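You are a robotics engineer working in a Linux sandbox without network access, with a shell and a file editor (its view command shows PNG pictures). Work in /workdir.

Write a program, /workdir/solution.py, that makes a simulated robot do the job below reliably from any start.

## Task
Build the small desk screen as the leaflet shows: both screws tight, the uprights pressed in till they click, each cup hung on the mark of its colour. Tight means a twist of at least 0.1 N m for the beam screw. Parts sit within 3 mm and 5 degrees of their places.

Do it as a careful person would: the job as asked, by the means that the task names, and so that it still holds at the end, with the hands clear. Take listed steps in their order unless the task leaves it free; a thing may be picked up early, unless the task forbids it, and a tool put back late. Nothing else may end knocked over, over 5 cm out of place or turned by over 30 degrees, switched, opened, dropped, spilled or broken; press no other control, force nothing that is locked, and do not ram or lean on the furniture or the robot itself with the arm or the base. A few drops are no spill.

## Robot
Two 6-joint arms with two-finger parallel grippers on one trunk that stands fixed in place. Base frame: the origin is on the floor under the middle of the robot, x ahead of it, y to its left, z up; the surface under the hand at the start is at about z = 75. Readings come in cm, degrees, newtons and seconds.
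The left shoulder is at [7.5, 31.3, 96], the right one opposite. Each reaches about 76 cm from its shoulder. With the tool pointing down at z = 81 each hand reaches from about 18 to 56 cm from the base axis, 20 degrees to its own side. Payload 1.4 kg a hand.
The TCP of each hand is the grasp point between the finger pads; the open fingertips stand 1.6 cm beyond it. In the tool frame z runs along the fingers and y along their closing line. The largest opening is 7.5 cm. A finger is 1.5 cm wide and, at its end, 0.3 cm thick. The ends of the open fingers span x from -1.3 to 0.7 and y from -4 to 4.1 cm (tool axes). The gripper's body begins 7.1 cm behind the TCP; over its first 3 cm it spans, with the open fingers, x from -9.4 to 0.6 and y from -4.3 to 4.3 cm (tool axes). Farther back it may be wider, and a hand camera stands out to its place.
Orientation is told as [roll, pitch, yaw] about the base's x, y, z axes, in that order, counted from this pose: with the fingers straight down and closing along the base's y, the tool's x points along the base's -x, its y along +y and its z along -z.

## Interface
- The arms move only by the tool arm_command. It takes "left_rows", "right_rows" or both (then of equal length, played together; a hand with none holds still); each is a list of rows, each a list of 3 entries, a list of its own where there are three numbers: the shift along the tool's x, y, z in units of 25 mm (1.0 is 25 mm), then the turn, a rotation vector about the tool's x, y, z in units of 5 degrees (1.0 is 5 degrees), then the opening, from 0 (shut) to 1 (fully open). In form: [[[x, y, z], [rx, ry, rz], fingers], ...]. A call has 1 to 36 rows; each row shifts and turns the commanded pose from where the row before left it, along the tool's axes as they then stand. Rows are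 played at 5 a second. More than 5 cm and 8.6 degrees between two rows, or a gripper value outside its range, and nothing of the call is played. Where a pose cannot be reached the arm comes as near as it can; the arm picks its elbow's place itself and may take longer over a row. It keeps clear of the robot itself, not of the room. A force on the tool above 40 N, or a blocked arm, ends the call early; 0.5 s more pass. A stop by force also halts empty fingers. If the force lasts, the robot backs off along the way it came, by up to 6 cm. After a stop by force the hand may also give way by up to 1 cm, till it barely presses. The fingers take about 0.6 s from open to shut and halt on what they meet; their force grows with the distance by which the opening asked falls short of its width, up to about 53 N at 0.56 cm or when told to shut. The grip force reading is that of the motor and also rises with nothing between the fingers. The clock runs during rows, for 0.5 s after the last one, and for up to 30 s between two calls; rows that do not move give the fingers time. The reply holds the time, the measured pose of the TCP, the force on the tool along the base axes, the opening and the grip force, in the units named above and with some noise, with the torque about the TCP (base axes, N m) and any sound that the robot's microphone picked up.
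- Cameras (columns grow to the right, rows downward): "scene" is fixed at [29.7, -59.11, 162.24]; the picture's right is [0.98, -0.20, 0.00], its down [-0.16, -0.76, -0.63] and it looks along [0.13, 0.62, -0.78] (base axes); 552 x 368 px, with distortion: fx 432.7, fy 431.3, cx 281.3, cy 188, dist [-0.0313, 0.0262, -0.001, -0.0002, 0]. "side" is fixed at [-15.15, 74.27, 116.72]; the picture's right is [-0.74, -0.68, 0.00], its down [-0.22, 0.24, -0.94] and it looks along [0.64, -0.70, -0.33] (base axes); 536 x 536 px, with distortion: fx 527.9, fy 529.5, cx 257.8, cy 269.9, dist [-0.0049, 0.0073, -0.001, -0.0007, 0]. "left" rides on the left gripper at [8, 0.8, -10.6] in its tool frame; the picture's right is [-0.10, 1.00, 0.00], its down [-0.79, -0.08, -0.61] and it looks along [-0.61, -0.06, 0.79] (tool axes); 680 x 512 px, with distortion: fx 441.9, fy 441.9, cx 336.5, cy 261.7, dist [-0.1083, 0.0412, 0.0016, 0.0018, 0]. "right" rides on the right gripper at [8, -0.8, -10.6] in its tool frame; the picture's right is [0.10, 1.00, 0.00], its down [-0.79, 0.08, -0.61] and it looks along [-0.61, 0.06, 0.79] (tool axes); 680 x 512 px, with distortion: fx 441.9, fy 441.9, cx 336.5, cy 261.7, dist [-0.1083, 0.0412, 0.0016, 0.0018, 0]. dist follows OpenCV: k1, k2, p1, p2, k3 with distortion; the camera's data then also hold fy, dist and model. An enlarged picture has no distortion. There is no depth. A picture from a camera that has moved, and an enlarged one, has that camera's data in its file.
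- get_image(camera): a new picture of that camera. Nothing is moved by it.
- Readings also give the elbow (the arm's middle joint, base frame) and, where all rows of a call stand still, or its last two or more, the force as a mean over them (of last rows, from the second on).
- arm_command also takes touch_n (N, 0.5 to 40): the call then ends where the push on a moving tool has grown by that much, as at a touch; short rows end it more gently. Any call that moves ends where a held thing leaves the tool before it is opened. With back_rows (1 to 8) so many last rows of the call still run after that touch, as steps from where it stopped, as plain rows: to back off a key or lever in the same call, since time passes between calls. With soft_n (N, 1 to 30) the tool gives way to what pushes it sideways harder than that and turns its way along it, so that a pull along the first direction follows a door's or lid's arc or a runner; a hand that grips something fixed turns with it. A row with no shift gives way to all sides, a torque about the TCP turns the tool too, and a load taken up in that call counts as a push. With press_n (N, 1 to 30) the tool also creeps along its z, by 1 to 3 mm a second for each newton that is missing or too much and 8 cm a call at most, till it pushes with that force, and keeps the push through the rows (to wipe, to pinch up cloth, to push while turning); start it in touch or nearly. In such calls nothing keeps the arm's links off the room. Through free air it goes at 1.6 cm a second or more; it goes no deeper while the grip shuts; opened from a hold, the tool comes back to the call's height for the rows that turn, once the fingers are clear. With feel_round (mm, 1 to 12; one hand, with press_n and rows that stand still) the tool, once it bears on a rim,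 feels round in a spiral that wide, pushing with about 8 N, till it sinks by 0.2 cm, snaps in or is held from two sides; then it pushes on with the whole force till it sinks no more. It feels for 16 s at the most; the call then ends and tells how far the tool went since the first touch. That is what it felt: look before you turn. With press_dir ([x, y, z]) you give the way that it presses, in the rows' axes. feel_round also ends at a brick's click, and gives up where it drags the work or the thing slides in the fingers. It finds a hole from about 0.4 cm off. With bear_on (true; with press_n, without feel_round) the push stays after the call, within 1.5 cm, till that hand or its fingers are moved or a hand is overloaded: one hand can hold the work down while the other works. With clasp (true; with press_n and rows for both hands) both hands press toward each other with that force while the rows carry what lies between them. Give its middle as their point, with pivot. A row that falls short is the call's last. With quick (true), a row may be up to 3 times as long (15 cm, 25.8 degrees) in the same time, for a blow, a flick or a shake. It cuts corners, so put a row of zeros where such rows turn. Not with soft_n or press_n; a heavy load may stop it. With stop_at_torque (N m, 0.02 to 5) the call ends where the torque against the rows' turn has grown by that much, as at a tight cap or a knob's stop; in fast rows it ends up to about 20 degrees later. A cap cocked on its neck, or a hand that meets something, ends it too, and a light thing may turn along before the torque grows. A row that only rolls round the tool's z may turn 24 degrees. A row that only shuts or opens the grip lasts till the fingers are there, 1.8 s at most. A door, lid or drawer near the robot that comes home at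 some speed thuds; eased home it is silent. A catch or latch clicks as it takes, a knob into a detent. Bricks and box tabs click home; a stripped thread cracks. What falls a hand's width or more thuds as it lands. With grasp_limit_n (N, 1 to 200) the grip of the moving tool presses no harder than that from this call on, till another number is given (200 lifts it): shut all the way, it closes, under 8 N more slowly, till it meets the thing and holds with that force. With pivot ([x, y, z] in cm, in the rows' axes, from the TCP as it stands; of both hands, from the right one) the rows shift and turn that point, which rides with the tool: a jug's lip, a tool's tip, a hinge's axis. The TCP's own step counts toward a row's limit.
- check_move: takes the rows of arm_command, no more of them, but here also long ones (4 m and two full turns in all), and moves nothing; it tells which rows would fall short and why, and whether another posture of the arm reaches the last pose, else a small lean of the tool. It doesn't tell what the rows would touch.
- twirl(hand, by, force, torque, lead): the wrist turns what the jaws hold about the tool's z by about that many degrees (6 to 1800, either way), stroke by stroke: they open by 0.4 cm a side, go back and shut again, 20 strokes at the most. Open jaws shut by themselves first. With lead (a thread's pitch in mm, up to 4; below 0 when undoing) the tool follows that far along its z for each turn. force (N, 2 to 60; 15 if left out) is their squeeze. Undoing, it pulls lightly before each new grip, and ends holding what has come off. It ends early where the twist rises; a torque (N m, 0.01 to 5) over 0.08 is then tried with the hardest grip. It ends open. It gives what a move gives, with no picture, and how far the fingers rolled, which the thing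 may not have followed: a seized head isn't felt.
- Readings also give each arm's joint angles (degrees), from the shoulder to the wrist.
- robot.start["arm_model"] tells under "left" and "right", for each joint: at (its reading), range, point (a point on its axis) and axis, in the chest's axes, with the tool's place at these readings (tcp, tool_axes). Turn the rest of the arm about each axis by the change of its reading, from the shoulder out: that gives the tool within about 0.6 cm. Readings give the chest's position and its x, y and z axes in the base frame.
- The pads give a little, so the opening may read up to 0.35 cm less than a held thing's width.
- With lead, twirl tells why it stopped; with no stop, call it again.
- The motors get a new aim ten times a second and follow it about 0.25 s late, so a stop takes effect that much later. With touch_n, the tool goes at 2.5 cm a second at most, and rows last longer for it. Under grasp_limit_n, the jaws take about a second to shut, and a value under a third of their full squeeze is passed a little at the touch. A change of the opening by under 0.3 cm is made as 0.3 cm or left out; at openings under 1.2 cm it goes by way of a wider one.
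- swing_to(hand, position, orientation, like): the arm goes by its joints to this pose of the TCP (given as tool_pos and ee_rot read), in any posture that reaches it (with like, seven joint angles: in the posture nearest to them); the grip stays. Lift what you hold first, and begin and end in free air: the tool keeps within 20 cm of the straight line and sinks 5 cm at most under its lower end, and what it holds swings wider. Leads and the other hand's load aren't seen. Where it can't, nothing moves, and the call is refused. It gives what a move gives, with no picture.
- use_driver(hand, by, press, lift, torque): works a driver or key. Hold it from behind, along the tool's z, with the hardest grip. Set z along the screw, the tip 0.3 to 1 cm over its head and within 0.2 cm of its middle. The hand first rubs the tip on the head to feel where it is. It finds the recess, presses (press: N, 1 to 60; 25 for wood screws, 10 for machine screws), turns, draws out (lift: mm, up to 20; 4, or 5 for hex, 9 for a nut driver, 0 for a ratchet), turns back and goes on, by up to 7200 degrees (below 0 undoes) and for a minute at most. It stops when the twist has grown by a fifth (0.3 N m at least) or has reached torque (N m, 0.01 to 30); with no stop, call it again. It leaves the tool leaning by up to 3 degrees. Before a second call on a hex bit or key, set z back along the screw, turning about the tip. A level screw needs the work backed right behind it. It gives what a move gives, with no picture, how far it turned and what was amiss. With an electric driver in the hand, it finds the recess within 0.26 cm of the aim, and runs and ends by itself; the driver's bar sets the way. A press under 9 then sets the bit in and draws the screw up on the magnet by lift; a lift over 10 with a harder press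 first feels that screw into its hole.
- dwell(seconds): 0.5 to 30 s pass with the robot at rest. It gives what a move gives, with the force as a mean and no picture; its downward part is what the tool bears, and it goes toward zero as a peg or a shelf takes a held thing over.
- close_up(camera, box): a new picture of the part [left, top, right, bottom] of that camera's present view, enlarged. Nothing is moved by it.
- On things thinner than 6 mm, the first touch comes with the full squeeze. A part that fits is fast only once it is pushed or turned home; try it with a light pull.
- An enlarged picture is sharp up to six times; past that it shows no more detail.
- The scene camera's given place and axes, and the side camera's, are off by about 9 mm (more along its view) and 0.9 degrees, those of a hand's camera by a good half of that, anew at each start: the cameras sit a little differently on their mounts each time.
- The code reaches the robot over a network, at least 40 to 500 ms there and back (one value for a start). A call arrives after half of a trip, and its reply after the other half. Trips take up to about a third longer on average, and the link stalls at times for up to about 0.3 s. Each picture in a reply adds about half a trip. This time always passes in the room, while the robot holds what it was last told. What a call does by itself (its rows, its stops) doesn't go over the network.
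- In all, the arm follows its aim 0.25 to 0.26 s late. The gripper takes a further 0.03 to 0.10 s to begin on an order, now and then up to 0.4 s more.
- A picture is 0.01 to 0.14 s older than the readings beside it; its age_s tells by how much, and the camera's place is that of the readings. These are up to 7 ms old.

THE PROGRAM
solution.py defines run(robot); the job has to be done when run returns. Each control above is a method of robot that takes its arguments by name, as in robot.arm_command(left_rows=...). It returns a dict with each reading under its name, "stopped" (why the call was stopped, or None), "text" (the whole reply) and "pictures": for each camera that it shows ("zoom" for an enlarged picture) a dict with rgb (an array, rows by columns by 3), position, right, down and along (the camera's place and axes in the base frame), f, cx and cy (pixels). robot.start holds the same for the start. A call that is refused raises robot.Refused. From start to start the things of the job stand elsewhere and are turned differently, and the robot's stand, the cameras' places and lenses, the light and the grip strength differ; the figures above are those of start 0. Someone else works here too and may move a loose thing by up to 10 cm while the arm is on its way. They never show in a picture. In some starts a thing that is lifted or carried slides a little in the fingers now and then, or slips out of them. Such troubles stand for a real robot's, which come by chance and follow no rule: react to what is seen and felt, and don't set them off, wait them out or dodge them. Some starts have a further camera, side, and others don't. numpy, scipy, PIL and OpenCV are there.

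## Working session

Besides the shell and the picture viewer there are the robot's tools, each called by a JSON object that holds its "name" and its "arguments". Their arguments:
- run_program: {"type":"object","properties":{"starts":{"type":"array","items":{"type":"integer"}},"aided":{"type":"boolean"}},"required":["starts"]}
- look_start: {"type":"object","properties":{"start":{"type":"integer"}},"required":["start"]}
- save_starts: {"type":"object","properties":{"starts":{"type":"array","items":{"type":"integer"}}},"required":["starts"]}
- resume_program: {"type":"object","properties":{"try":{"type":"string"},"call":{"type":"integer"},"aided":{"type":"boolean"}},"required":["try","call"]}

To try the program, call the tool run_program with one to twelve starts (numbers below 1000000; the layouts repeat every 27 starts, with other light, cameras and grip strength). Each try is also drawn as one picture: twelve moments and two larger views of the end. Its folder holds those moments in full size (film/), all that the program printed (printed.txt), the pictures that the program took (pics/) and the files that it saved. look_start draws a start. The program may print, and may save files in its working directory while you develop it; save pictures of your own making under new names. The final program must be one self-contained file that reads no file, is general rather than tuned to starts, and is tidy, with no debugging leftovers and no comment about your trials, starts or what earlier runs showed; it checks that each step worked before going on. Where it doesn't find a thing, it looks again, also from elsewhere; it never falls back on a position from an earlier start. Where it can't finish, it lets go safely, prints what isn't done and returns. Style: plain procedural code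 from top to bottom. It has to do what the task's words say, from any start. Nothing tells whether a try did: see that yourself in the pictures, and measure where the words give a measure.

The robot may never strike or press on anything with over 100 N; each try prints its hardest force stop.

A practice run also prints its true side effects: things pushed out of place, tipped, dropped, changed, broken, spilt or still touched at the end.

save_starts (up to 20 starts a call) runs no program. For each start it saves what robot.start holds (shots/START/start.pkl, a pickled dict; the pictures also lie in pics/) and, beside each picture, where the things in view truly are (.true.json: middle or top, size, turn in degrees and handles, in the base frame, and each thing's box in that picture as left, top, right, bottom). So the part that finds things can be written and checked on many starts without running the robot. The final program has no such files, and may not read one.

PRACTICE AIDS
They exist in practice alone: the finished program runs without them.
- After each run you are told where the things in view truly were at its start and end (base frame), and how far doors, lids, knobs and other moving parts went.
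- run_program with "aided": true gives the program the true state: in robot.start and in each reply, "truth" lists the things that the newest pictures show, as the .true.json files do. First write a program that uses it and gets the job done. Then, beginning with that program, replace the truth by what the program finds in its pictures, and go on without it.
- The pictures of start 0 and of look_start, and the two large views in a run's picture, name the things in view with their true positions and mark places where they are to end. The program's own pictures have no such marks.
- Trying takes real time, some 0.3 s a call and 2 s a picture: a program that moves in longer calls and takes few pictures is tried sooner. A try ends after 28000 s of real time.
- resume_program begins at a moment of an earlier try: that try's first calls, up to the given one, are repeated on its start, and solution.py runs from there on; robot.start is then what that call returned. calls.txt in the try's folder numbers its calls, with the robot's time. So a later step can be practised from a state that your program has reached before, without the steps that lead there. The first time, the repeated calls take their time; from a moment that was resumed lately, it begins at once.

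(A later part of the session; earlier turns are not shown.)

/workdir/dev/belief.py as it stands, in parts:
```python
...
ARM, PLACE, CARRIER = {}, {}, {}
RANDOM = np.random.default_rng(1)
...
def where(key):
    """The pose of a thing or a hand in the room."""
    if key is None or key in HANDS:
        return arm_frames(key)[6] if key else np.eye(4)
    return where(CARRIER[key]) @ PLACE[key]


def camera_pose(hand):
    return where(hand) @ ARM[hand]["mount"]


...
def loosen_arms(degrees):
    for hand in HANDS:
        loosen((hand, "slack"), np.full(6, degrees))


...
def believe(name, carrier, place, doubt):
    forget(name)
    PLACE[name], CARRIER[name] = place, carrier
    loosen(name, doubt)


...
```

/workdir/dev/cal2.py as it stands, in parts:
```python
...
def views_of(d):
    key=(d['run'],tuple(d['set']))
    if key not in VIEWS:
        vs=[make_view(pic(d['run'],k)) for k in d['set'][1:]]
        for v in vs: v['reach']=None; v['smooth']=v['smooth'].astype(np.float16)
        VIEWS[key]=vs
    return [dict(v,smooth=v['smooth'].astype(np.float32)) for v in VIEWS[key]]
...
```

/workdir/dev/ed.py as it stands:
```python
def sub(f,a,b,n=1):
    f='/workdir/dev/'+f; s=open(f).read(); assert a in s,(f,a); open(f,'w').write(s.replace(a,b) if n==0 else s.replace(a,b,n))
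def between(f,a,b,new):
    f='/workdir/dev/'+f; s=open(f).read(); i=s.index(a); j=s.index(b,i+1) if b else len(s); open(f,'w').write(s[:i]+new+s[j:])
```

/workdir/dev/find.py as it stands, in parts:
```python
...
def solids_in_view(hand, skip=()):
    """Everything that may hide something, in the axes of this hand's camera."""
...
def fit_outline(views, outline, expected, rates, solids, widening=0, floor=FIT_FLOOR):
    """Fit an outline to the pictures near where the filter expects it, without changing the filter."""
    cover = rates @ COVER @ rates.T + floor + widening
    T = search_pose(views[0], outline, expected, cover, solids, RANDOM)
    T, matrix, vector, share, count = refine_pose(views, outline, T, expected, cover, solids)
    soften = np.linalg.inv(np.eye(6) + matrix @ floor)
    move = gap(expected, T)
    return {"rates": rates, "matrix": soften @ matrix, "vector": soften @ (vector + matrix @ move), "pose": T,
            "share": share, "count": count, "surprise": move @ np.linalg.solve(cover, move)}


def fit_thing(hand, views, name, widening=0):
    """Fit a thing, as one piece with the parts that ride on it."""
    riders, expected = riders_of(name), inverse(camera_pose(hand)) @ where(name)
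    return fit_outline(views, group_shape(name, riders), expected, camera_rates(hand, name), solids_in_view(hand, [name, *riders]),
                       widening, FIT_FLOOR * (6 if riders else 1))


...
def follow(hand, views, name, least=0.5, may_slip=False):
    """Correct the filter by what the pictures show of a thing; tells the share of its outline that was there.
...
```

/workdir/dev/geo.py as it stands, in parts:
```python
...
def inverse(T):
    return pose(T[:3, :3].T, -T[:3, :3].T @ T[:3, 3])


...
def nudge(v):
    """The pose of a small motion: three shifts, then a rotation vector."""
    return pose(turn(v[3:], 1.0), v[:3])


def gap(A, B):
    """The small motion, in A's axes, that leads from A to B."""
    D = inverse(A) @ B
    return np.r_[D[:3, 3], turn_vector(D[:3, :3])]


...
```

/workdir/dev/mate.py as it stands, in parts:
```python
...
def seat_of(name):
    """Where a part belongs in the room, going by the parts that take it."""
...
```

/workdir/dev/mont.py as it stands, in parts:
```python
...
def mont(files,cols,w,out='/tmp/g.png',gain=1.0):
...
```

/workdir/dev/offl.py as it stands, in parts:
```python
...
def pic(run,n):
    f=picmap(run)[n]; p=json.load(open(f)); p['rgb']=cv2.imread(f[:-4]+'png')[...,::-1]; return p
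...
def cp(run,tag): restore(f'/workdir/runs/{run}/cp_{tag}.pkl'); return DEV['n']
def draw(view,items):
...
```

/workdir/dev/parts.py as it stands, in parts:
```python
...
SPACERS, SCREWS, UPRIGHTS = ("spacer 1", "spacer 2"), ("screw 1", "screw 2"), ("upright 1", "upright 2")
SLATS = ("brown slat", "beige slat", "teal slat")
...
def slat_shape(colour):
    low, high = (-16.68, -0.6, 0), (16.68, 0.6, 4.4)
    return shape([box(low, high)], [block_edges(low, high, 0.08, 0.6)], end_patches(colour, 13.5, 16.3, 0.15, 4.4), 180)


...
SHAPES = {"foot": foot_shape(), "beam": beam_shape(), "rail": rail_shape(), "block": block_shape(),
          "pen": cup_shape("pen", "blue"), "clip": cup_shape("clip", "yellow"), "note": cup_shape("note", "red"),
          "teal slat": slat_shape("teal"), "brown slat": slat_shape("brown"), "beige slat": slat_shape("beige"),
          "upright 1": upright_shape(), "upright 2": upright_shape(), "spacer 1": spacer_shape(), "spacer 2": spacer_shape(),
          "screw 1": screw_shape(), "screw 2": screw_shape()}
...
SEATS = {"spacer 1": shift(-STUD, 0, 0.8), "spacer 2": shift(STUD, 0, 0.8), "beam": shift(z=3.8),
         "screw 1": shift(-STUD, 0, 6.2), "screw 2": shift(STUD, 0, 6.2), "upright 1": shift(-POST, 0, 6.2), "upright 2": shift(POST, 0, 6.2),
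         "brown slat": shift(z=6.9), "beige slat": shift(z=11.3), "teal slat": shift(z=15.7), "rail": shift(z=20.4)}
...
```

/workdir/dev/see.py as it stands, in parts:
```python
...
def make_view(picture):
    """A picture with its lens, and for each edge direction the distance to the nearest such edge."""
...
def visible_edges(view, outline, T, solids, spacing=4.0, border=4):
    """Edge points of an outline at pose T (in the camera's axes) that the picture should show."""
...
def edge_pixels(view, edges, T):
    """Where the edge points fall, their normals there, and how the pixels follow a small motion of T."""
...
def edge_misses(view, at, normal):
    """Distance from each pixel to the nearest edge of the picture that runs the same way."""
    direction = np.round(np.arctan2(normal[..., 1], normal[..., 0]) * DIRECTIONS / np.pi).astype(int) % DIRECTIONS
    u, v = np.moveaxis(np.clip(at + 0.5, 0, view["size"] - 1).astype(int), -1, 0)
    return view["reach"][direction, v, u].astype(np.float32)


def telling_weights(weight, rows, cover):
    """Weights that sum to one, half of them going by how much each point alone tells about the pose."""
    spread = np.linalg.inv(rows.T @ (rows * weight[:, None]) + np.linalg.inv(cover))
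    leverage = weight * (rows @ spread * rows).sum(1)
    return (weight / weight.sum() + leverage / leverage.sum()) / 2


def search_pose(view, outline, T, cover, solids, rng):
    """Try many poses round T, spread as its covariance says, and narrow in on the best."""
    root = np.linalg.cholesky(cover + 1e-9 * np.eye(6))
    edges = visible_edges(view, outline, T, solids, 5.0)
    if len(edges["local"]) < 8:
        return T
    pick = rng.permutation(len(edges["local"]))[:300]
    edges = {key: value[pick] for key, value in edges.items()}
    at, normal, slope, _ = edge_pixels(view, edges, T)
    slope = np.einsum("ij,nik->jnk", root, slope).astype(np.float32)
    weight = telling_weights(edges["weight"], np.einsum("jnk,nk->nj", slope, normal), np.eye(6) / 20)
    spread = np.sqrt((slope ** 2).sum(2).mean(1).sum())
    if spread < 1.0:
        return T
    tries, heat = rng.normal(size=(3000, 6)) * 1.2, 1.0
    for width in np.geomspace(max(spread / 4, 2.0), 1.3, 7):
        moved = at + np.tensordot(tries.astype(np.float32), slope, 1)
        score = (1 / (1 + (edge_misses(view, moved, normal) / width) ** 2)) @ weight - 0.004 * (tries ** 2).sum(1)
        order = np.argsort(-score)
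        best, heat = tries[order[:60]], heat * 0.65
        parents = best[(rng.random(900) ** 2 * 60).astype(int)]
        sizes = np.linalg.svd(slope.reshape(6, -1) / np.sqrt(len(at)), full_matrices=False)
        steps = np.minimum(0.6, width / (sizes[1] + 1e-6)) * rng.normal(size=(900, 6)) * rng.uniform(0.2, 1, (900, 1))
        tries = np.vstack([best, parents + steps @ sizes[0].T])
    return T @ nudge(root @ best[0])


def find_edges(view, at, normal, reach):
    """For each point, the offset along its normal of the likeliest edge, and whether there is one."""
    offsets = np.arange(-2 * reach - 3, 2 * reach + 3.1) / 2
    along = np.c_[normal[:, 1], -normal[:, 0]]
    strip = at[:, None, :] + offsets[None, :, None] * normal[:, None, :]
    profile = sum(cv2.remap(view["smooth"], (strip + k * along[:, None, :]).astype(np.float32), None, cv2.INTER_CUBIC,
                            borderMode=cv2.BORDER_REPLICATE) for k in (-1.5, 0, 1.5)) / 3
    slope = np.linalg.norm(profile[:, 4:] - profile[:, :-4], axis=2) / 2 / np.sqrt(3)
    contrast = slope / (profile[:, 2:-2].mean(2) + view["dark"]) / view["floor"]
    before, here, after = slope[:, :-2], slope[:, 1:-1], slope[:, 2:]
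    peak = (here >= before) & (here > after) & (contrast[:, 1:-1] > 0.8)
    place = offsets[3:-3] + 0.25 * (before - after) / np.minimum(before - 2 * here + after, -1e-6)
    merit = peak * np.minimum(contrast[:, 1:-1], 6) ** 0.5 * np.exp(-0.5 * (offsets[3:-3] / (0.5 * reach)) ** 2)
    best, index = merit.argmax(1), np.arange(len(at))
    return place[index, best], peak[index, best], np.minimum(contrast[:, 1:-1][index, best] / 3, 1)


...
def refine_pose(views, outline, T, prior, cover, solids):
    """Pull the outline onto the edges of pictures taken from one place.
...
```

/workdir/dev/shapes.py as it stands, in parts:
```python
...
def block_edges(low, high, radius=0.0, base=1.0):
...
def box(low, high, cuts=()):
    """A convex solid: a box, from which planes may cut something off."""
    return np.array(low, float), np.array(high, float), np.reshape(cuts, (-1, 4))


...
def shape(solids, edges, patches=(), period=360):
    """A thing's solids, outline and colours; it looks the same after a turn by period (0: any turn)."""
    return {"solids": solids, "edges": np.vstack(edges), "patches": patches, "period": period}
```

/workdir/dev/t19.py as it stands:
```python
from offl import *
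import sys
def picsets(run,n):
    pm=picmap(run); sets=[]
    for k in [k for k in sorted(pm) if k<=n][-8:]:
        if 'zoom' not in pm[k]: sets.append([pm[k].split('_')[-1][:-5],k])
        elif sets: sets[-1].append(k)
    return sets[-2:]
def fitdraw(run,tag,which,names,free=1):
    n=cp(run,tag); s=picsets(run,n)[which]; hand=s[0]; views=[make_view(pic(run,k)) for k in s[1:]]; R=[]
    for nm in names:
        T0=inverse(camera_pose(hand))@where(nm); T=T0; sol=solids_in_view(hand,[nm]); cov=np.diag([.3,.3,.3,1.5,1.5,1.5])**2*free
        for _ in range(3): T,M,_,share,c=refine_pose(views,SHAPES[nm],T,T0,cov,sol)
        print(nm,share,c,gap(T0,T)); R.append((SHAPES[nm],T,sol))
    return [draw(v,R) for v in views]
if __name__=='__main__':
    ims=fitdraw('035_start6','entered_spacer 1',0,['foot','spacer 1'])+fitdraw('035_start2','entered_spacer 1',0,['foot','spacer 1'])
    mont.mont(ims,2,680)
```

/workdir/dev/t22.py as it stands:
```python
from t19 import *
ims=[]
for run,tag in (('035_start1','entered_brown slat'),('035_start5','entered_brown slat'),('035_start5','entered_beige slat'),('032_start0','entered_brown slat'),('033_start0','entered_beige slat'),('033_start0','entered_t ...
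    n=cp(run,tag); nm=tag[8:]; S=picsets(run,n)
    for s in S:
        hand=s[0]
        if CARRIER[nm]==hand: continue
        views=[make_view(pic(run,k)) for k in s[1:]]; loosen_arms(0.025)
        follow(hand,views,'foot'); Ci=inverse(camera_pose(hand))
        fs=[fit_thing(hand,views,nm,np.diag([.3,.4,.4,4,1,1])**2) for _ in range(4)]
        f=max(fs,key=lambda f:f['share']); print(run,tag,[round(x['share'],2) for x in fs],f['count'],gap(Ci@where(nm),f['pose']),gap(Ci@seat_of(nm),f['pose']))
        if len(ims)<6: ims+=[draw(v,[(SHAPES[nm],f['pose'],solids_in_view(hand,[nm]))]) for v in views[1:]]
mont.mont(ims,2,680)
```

View /tmp/g.png

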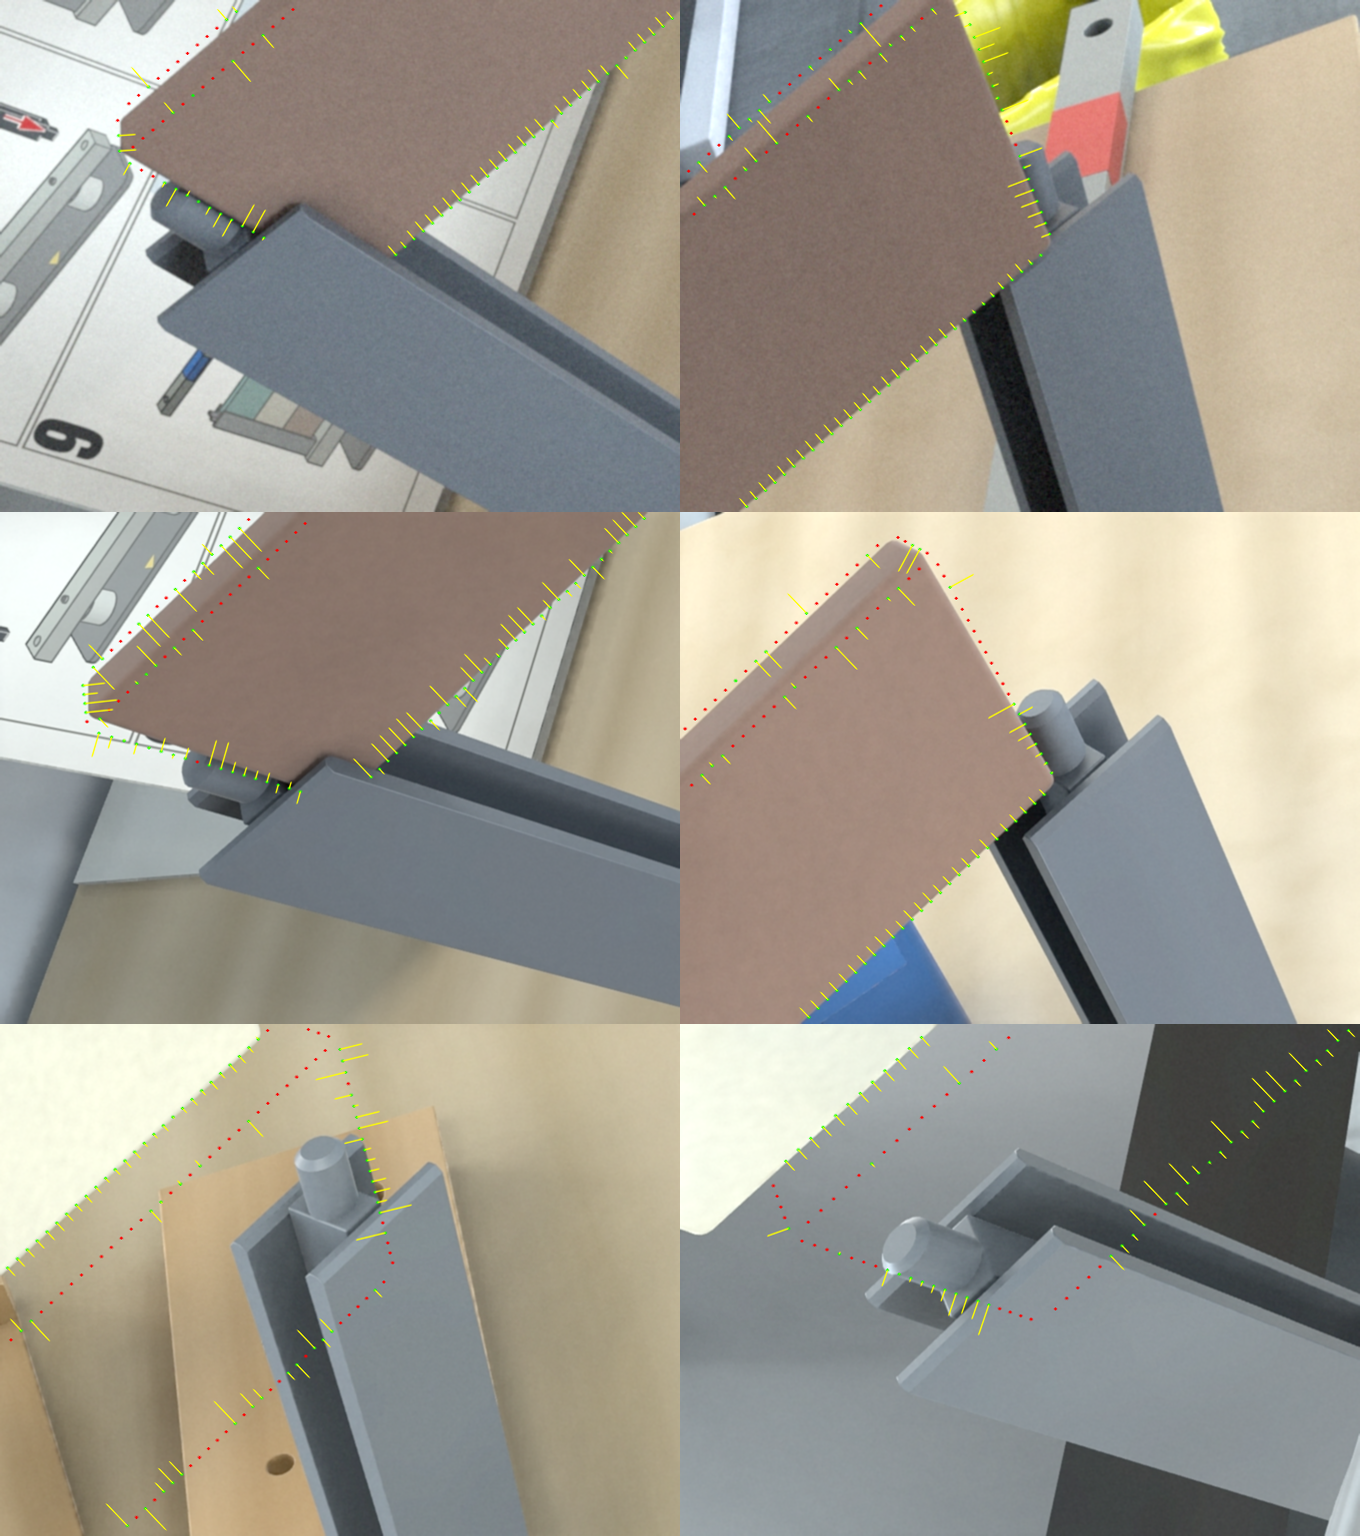

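```bash
cd /workdir/dev; cat > cal8.py <<'E'
import cal2
from cal2 import *
def slat(L,W,H,r,re):
    rows=block_edges((-L,-W,0),(L,W,H),r,0.6); ends=block_edges((-L,-W,0),(L,W,H),re,0.6)
    return shape([box((-L,-W+.05,0.05),(L,W-.05,H-.05))],[rows[abs(rows[:,3])>0.9],ends[abs(ends[:,3])<0.9]],[])
ds=[d for d in D if d['name'] in SLATS and d['count']>150]
for d in ds:
    eye=inverse(d['T'])[:3,3]; d['elev']=np.degrees(np.arctan2(eye[2]-2,abs(eye[1])))
print([(d['run'][-8:],d['tag'],d['name'][:4],round(d['elev']),d['count'],round(d['share'],2)) for d in ds if d['elev']<50])
side=[d for d in ds if d['elev']<50 and not (d['run']=='035_start5' and 'entered_beige' in d['tag'])]
for r in (0.1,0.25,0.35):
  for H in (4.4,4.25):
    o=slat(16.68,0.6,H,r,r); sh=[]
    for d in side:
        v=views_of(d); full=[make_view(pic(d['run'],d['set'][1]))]; cov=np.diag([.2,.3,.3,2,1,1])**2
        T=search_pose(full[0],o,d['T'],cov,d['sol'],RANDOM)
        for _ in range(2): T,_,_,s,_=refine_pose(v,o,T,T,cov,d['sol'])
        sh.append(s); d[r,H]=T
    print(r,H,np.round(sh,2),np.mean(sh))
pickle.dump(side,open('/tmp/side.pkl','wb'))
E
python3 cal8.py
```

```text
[('5_start5', 'done_brown slat', 'brow', 33, 506, np.float64(0.93)), ('5_start5', 'entered_beige slat', 'beig', 42, 622, np.float64(0.46)), ('3_start0', 'entered_beige slat', 'beig', 50, 356, np.float64(0.74)), ('3_start0', 'entered_teal slat', 'teal', 42, 244, np.float64(0.6)), ('3_start0', 'fetched_beige slat', 'beig', 36, 300, np.float64(0.42)), ('3_start0', 'fetched_teal slat', 'teal', 35, 341, np.float64(0.29))]
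0.1 4.4 [0.95 0.7  0.75 0.83 0.74] 0.7941467735715999
0.1 4.25 [0.8  0.77 0.84 0.83 0.41] 0.7285806991159712
0.25 4.4 [0.78 0.88 0.87 0.85 0.43] 0.7629179261844568
0.25 4.25 [0.52 0.8  0.66 0.78 0.85] 0.7234955268862391
0.35 4.4 [0.53 0.88 0.7  0.83 0.72] 0.7322712353136505
0.35 4.25 [0.46 0.83 0.49 0.84 0.87] 0.6993586566523768
```

```bash
cd /workdir/dev; cat > t23.py <<'E'
from t19 import *
ims=[]
for run,tag in (('035_start5','done_brown slat'),('035_start5','entered_brown slat'),('033_start0','entered_teal slat')):
    n=cp(run,tag); s=picsets(run,n)[-1]; print(s)
    for k in s[2:]: 
        im=pic(run,k)['rgb'][...,::-1].astype(np.float32); ims.append((255*np.clip(im/np.percentile(im,97),0,1)**0.8).astype(np.uint8))
mont.mont(ims,2,680)
E
python3 t23.py
```

```text
['left', 1966, 1967, 1968]
['left', 1942, 1943, 1944]
['right', 1643, 1644, 1645]
```

View /tmp/g.png

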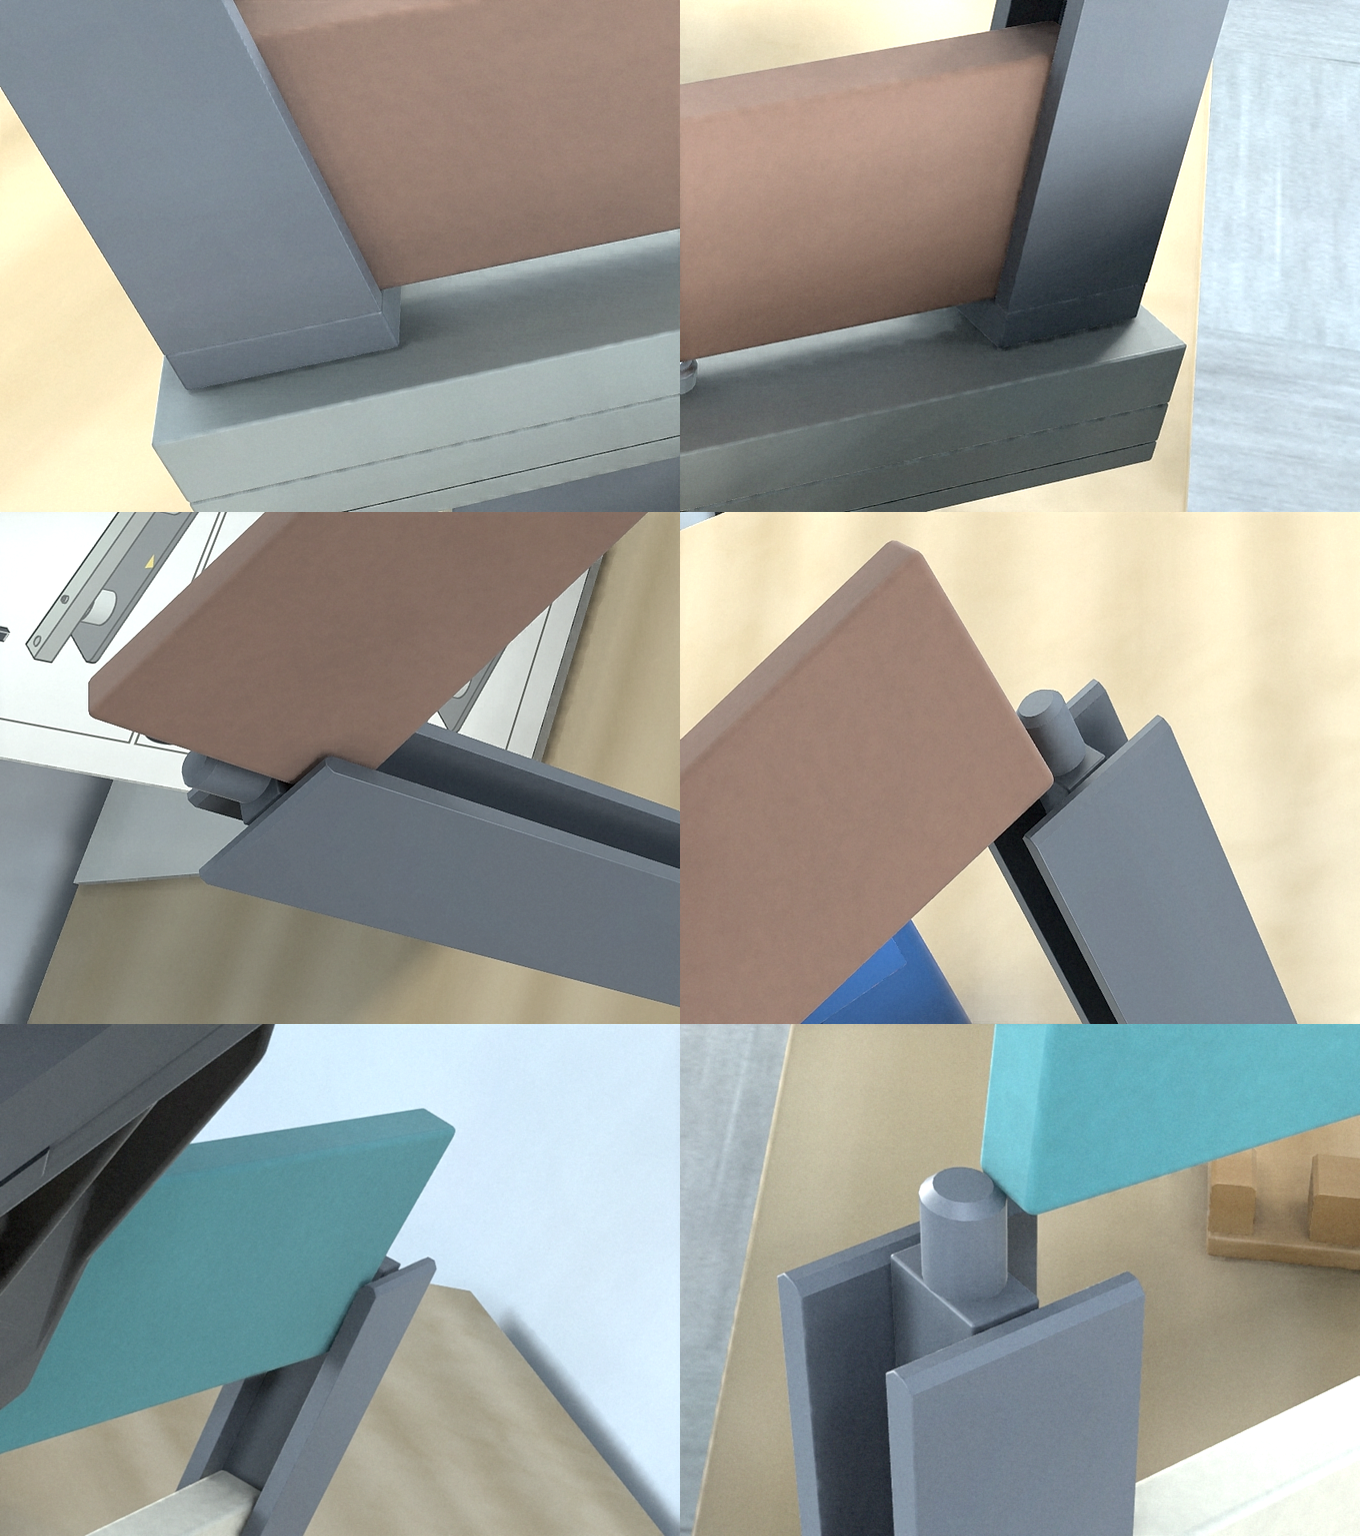

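```bash
cd /workdir/dev; cat > t24.py <<'E'
from t19 import *
ims=[]
for run,tag in (('035_start5','done_brown slat'),('032_start0','done_brown slat'),('033_start0','done_beige slat'),('033_start0','done_teal slat'),('034_start0','done_teal slat')):
    try: n=cp(run,tag)
    except Exception: continue
    s=picsets(run,n)[-1]; hand=s[0]; nm=tag[5:]
    if n-s[-1]>3: continue
    views=[make_view(pic(run,k)) for k in s[1:]]
    for k in list(PLACE):
        if CARRIER[k]=='foot': believe(k,'foot',SEATS[k],[.05,.05,.03,.1,.1,.3] if k not in SLATS else [.1,.03,.03,.3,.05,.1])
    loosen_arms(0.2); sl=[k for k in SLATS if CARRIER[k]=='foot']; keep={k:PLACE[k] for k in sl}
    for rep in range(2):
        for k in ['foot','beam',*UPRIGHTS]: follow(hand,views,k)
    Ci=inverse(camera_pose(hand))
    for k in sl:
        f=fit_thing(hand,views,k,np.diag([.2,.3,.2,2,.5,.5])**2); print(run,tag,k,f['share'],f['count'],gap(Ci@seat_of(k),f['pose']))
    ims+=[draw(v,[(SHAPES[k],Ci@seat_of(k),solids_in_view(hand,[k])) for k in sl]+[(SHAPES[k],Ci@where(k),solids_in_view(hand,[k])) for k in ['beam',*UPRIGHTS]]) for v in views[1:]]
mont.mont(ims[:6],2,680)
E
python3 t24.py
```

```text
035_start5 done_brown slat brown slat 0.9302059598080636 471 [ 0.08 -0.03 -0.04 -0.06  0.05  0.  ]
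032_start0 done_brown slat brown slat 0.957254911265435 164 [-0.   -0.03  0.04 -0.11 -0.01 -0.  ]
033_start0 done_beige slat brown slat 0.0 0 [-0.   -0.03  0.   -0.14  0.    0.  ]
033_start0 done_beige slat beige slat 1.0 155 [-0.   -0.04  0.03 -0.1  -0.04 -0.02]
033_start0 done_teal slat brown slat 1.0 64 [-0.    0.02 -0.   -0.32  0.    0.03]
033_start0 done_teal slat beige slat 0.0 0 [-0.   -0.02  0.   -0.14  0.    0.  ]
033_start0 done_teal slat teal slat 0.8505910775261549 153 [ 0.    0.1   0.08 -0.75  0.05  0.04]
```

View /tmp/g.png

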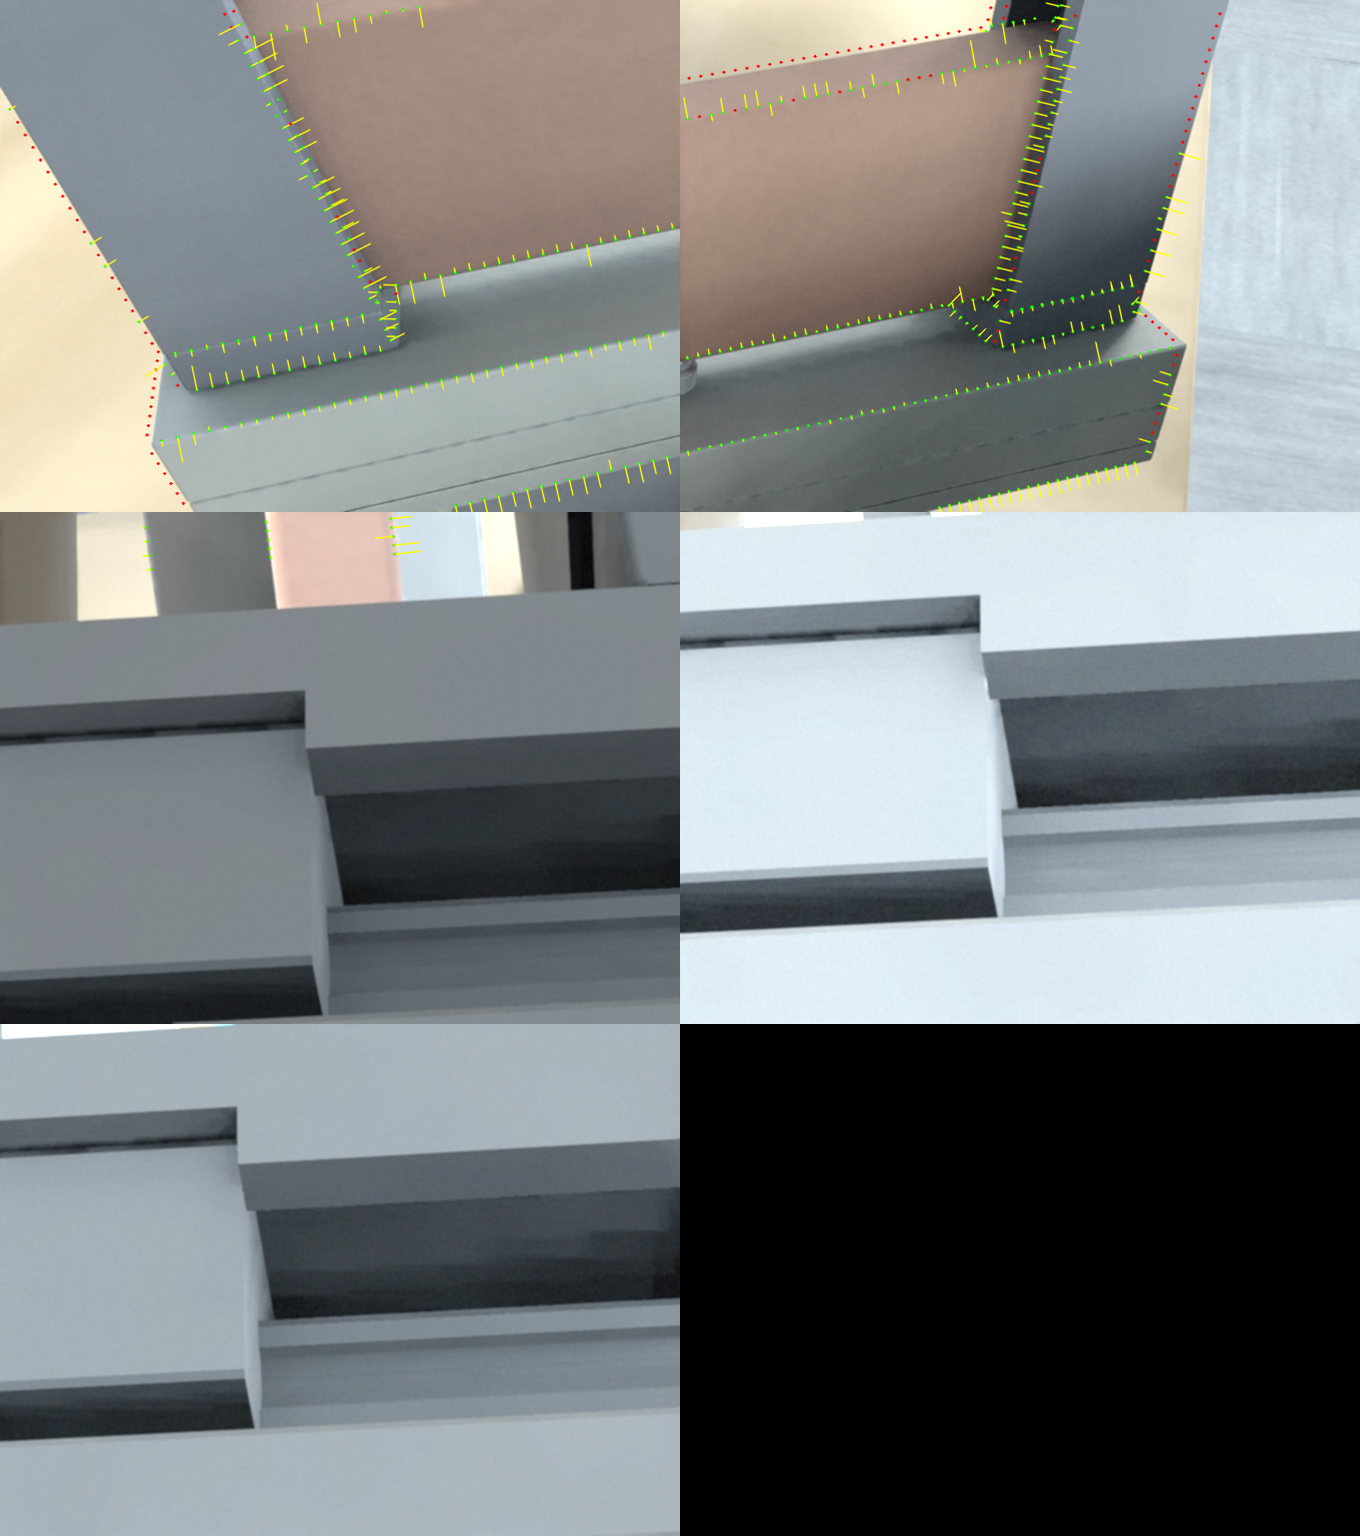

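```bash
cd /workdir/dev; python3 - <<'E'
import ed
ed.between('see.py','def search_pose(','def find_edges','''def search_pose(views, outline, T, cover, solids, rng):
    """Try many poses round T, spread as its covariance says, and narrow in on the best."""
    root, tables = np.linalg.cholesky(cover + 1e-9 * np.eye(6)), []
    for number, view in enumerate(views):
        edges = visible_edges(view, outline, T, solids, 8.0 if number else 5.0)
        at, normal, slope, depth = edge_pixels(view, edges, T)
        slope = np.einsum("ij,nik->njk", root, slope).reshape(-1, 12)
        tables.append(np.c_[at, normal, slope, edges["weight"], np.maximum(1.3, 0.03 * view["f"][0] / depth), 0 * depth + number])
    table = np.vstack(tables).astype(np.float32)
    if len(table) < 8:
        return T
    slope = table[:, 4:16].reshape(-1, 6, 2) / table[:, 17, None, None]
    spread = np.sqrt((slope ** 2).sum((1, 2)).mean())
    if spread < 0.8:
        return T
    weight = telling_weights(table[:, 16], (slope * table[:, None, 2:4]).sum(2), np.eye(6) / 10)
    pick, weight = np.unique(np.searchsorted(np.cumsum(weight), (np.arange(320) + 0.5) / 321), return_counts=True)
    table, slope, weight = table[pick], slope[pick], weight / 320
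    axes, sizes, _ = np.linalg.svd(slope.transpose(1, 0, 2).reshape(6, -1) / np.sqrt(len(pick)), full_matrices=False)
    tries = rng.normal(size=(3000, 6)) * 1.2
    for width in np.geomspace(max(spread / 4, 1.5), 1, 7):
        moved = table[:, :2] + np.tensordot(tries.astype(np.float32), slope, (1, 1)) * table[:, 17:18]
        misses = np.hstack([edge_misses(view, moved[:, table[:, 18] == number], table[table[:, 18] == number, 2:4])
                            for number, view in enumerate(views)])
        score = (1 / (1 + (misses / width / table[:, 17]) ** 2)) @ weight - 0.004 * (tries ** 2).sum(1)
        best = tries[np.argsort(-score)[:60]]
        steps = np.minimum(0.6, width / (sizes + 1e-6)) * rng.normal(size=(900, 6)) * rng.uniform(0.2, 1, (900, 1))
        tries = np.vstack([best, best[(rng.random(900) ** 2 * 60).astype(int)] + steps @ axes.T])
    return T @ nudge(root @ best[0])


''')
ed.sub('find.py','search_pose(views[0], outline','search_pose(views, outline')
ed.sub('parts.py','block_edges(low, high, 0.08, 0.6)','block_edges(low, high, 0.16, 0.6)')
ed.sub('cal1.py','search_pose(views[0],','search_pose(views,')
E
time python3 t24.py; time python3 t22.py
```

```text
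035_start5 done_brown slat brown slat 0.8931896900524461 473 [-0.15  0.02 -0.07 -0.06 -0.01 -0.21]
032_start0 done_brown slat brown slat 0.874085471497958 164 [-0.   -0.02  0.08  0.07  0.01 -0.04]
033_start0 done_beige slat brown slat 0.0 0 [-0.   -0.03  0.   -0.14  0.    0.  ]
033_start0 done_beige slat beige slat 1.0 155 [-0.   -0.04  0.04 -0.09 -0.03 -0.02]
033_start0 done_teal slat brown slat 0.0 0 [-0.   -0.03  0.   -0.14  0.    0.  ]
033_start0 done_teal slat beige slat 0.0 0 [-0.   -0.02  0.   -0.14  0.    0.  ]
033_start0 done_teal slat teal slat 0.777312681757633 153 [ 0.    0.09  0.11 -0.95  0.04  0.07]
035_start1 entered_brown slat [np.float64(0.71), np.float64(0.7), np.float64(0.73), np.float64(0.7)] 574 [ 0.04 -0.26  0.1  -1.27 -0.29 -0.17] [ 0.17 -0.06 12.52 -1.13 -3.95 -0.49]
035_start5 entered_brown slat [np.float64(0.74), np.float64(0.74), np.float64(0.75), np.float64(0.8)] 572 [-0.06 -0.28  0.18 -0.35 -0.12 -0.28] [-0.02 -0.15 13.1  -0.17 -2.57 -0.44]
035_start5 entered_beige slat [np.float64(0.57), np.float64(0.5), np.float64(0.6), np.float64(0.52)] 588 [ 0.28 -0.48 -0.16 -3.96 -0.29  0.47] [ 0.51  0.14  8.12 -2.53 -0.27  0.22]
032_start0 entered_brown slat [np.float64(0.62), np.float64(0.62), np.float64(0.58), np.float64(0.61)] 460 [ 0.14 -0.05 -0.13  2.53  0.36 -0.32] [ 0.06 -0.24 12.81  0.72  0.69  0.38]
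033_start0 entered_beige slat [np.float64(0.8), np.float64(0.8), np.float64(0.8), np.float64(0.8)] 331 [-0.12 -0.15 -0.33  4.35  0.85 -0.67] [-0.12 -0.24  7.61 -0.4   0.45 -0.59]
033_start0 entered_teal slat [np.float64(0.71), np.float64(0.72), np.float64(0.69), np.float64(0.68)] 230 [-0.07 -0.36 -0.34  0.11 -3.48 -0.8 ] [-0.17 -0.42  3.85 -3.35 -3.42 -0.6 ]
real	0m5.083s
user	0m7.698s
sys	0m0.157s

real	0m7.172s
user	0m11.388s
sys	0m0.155s
```

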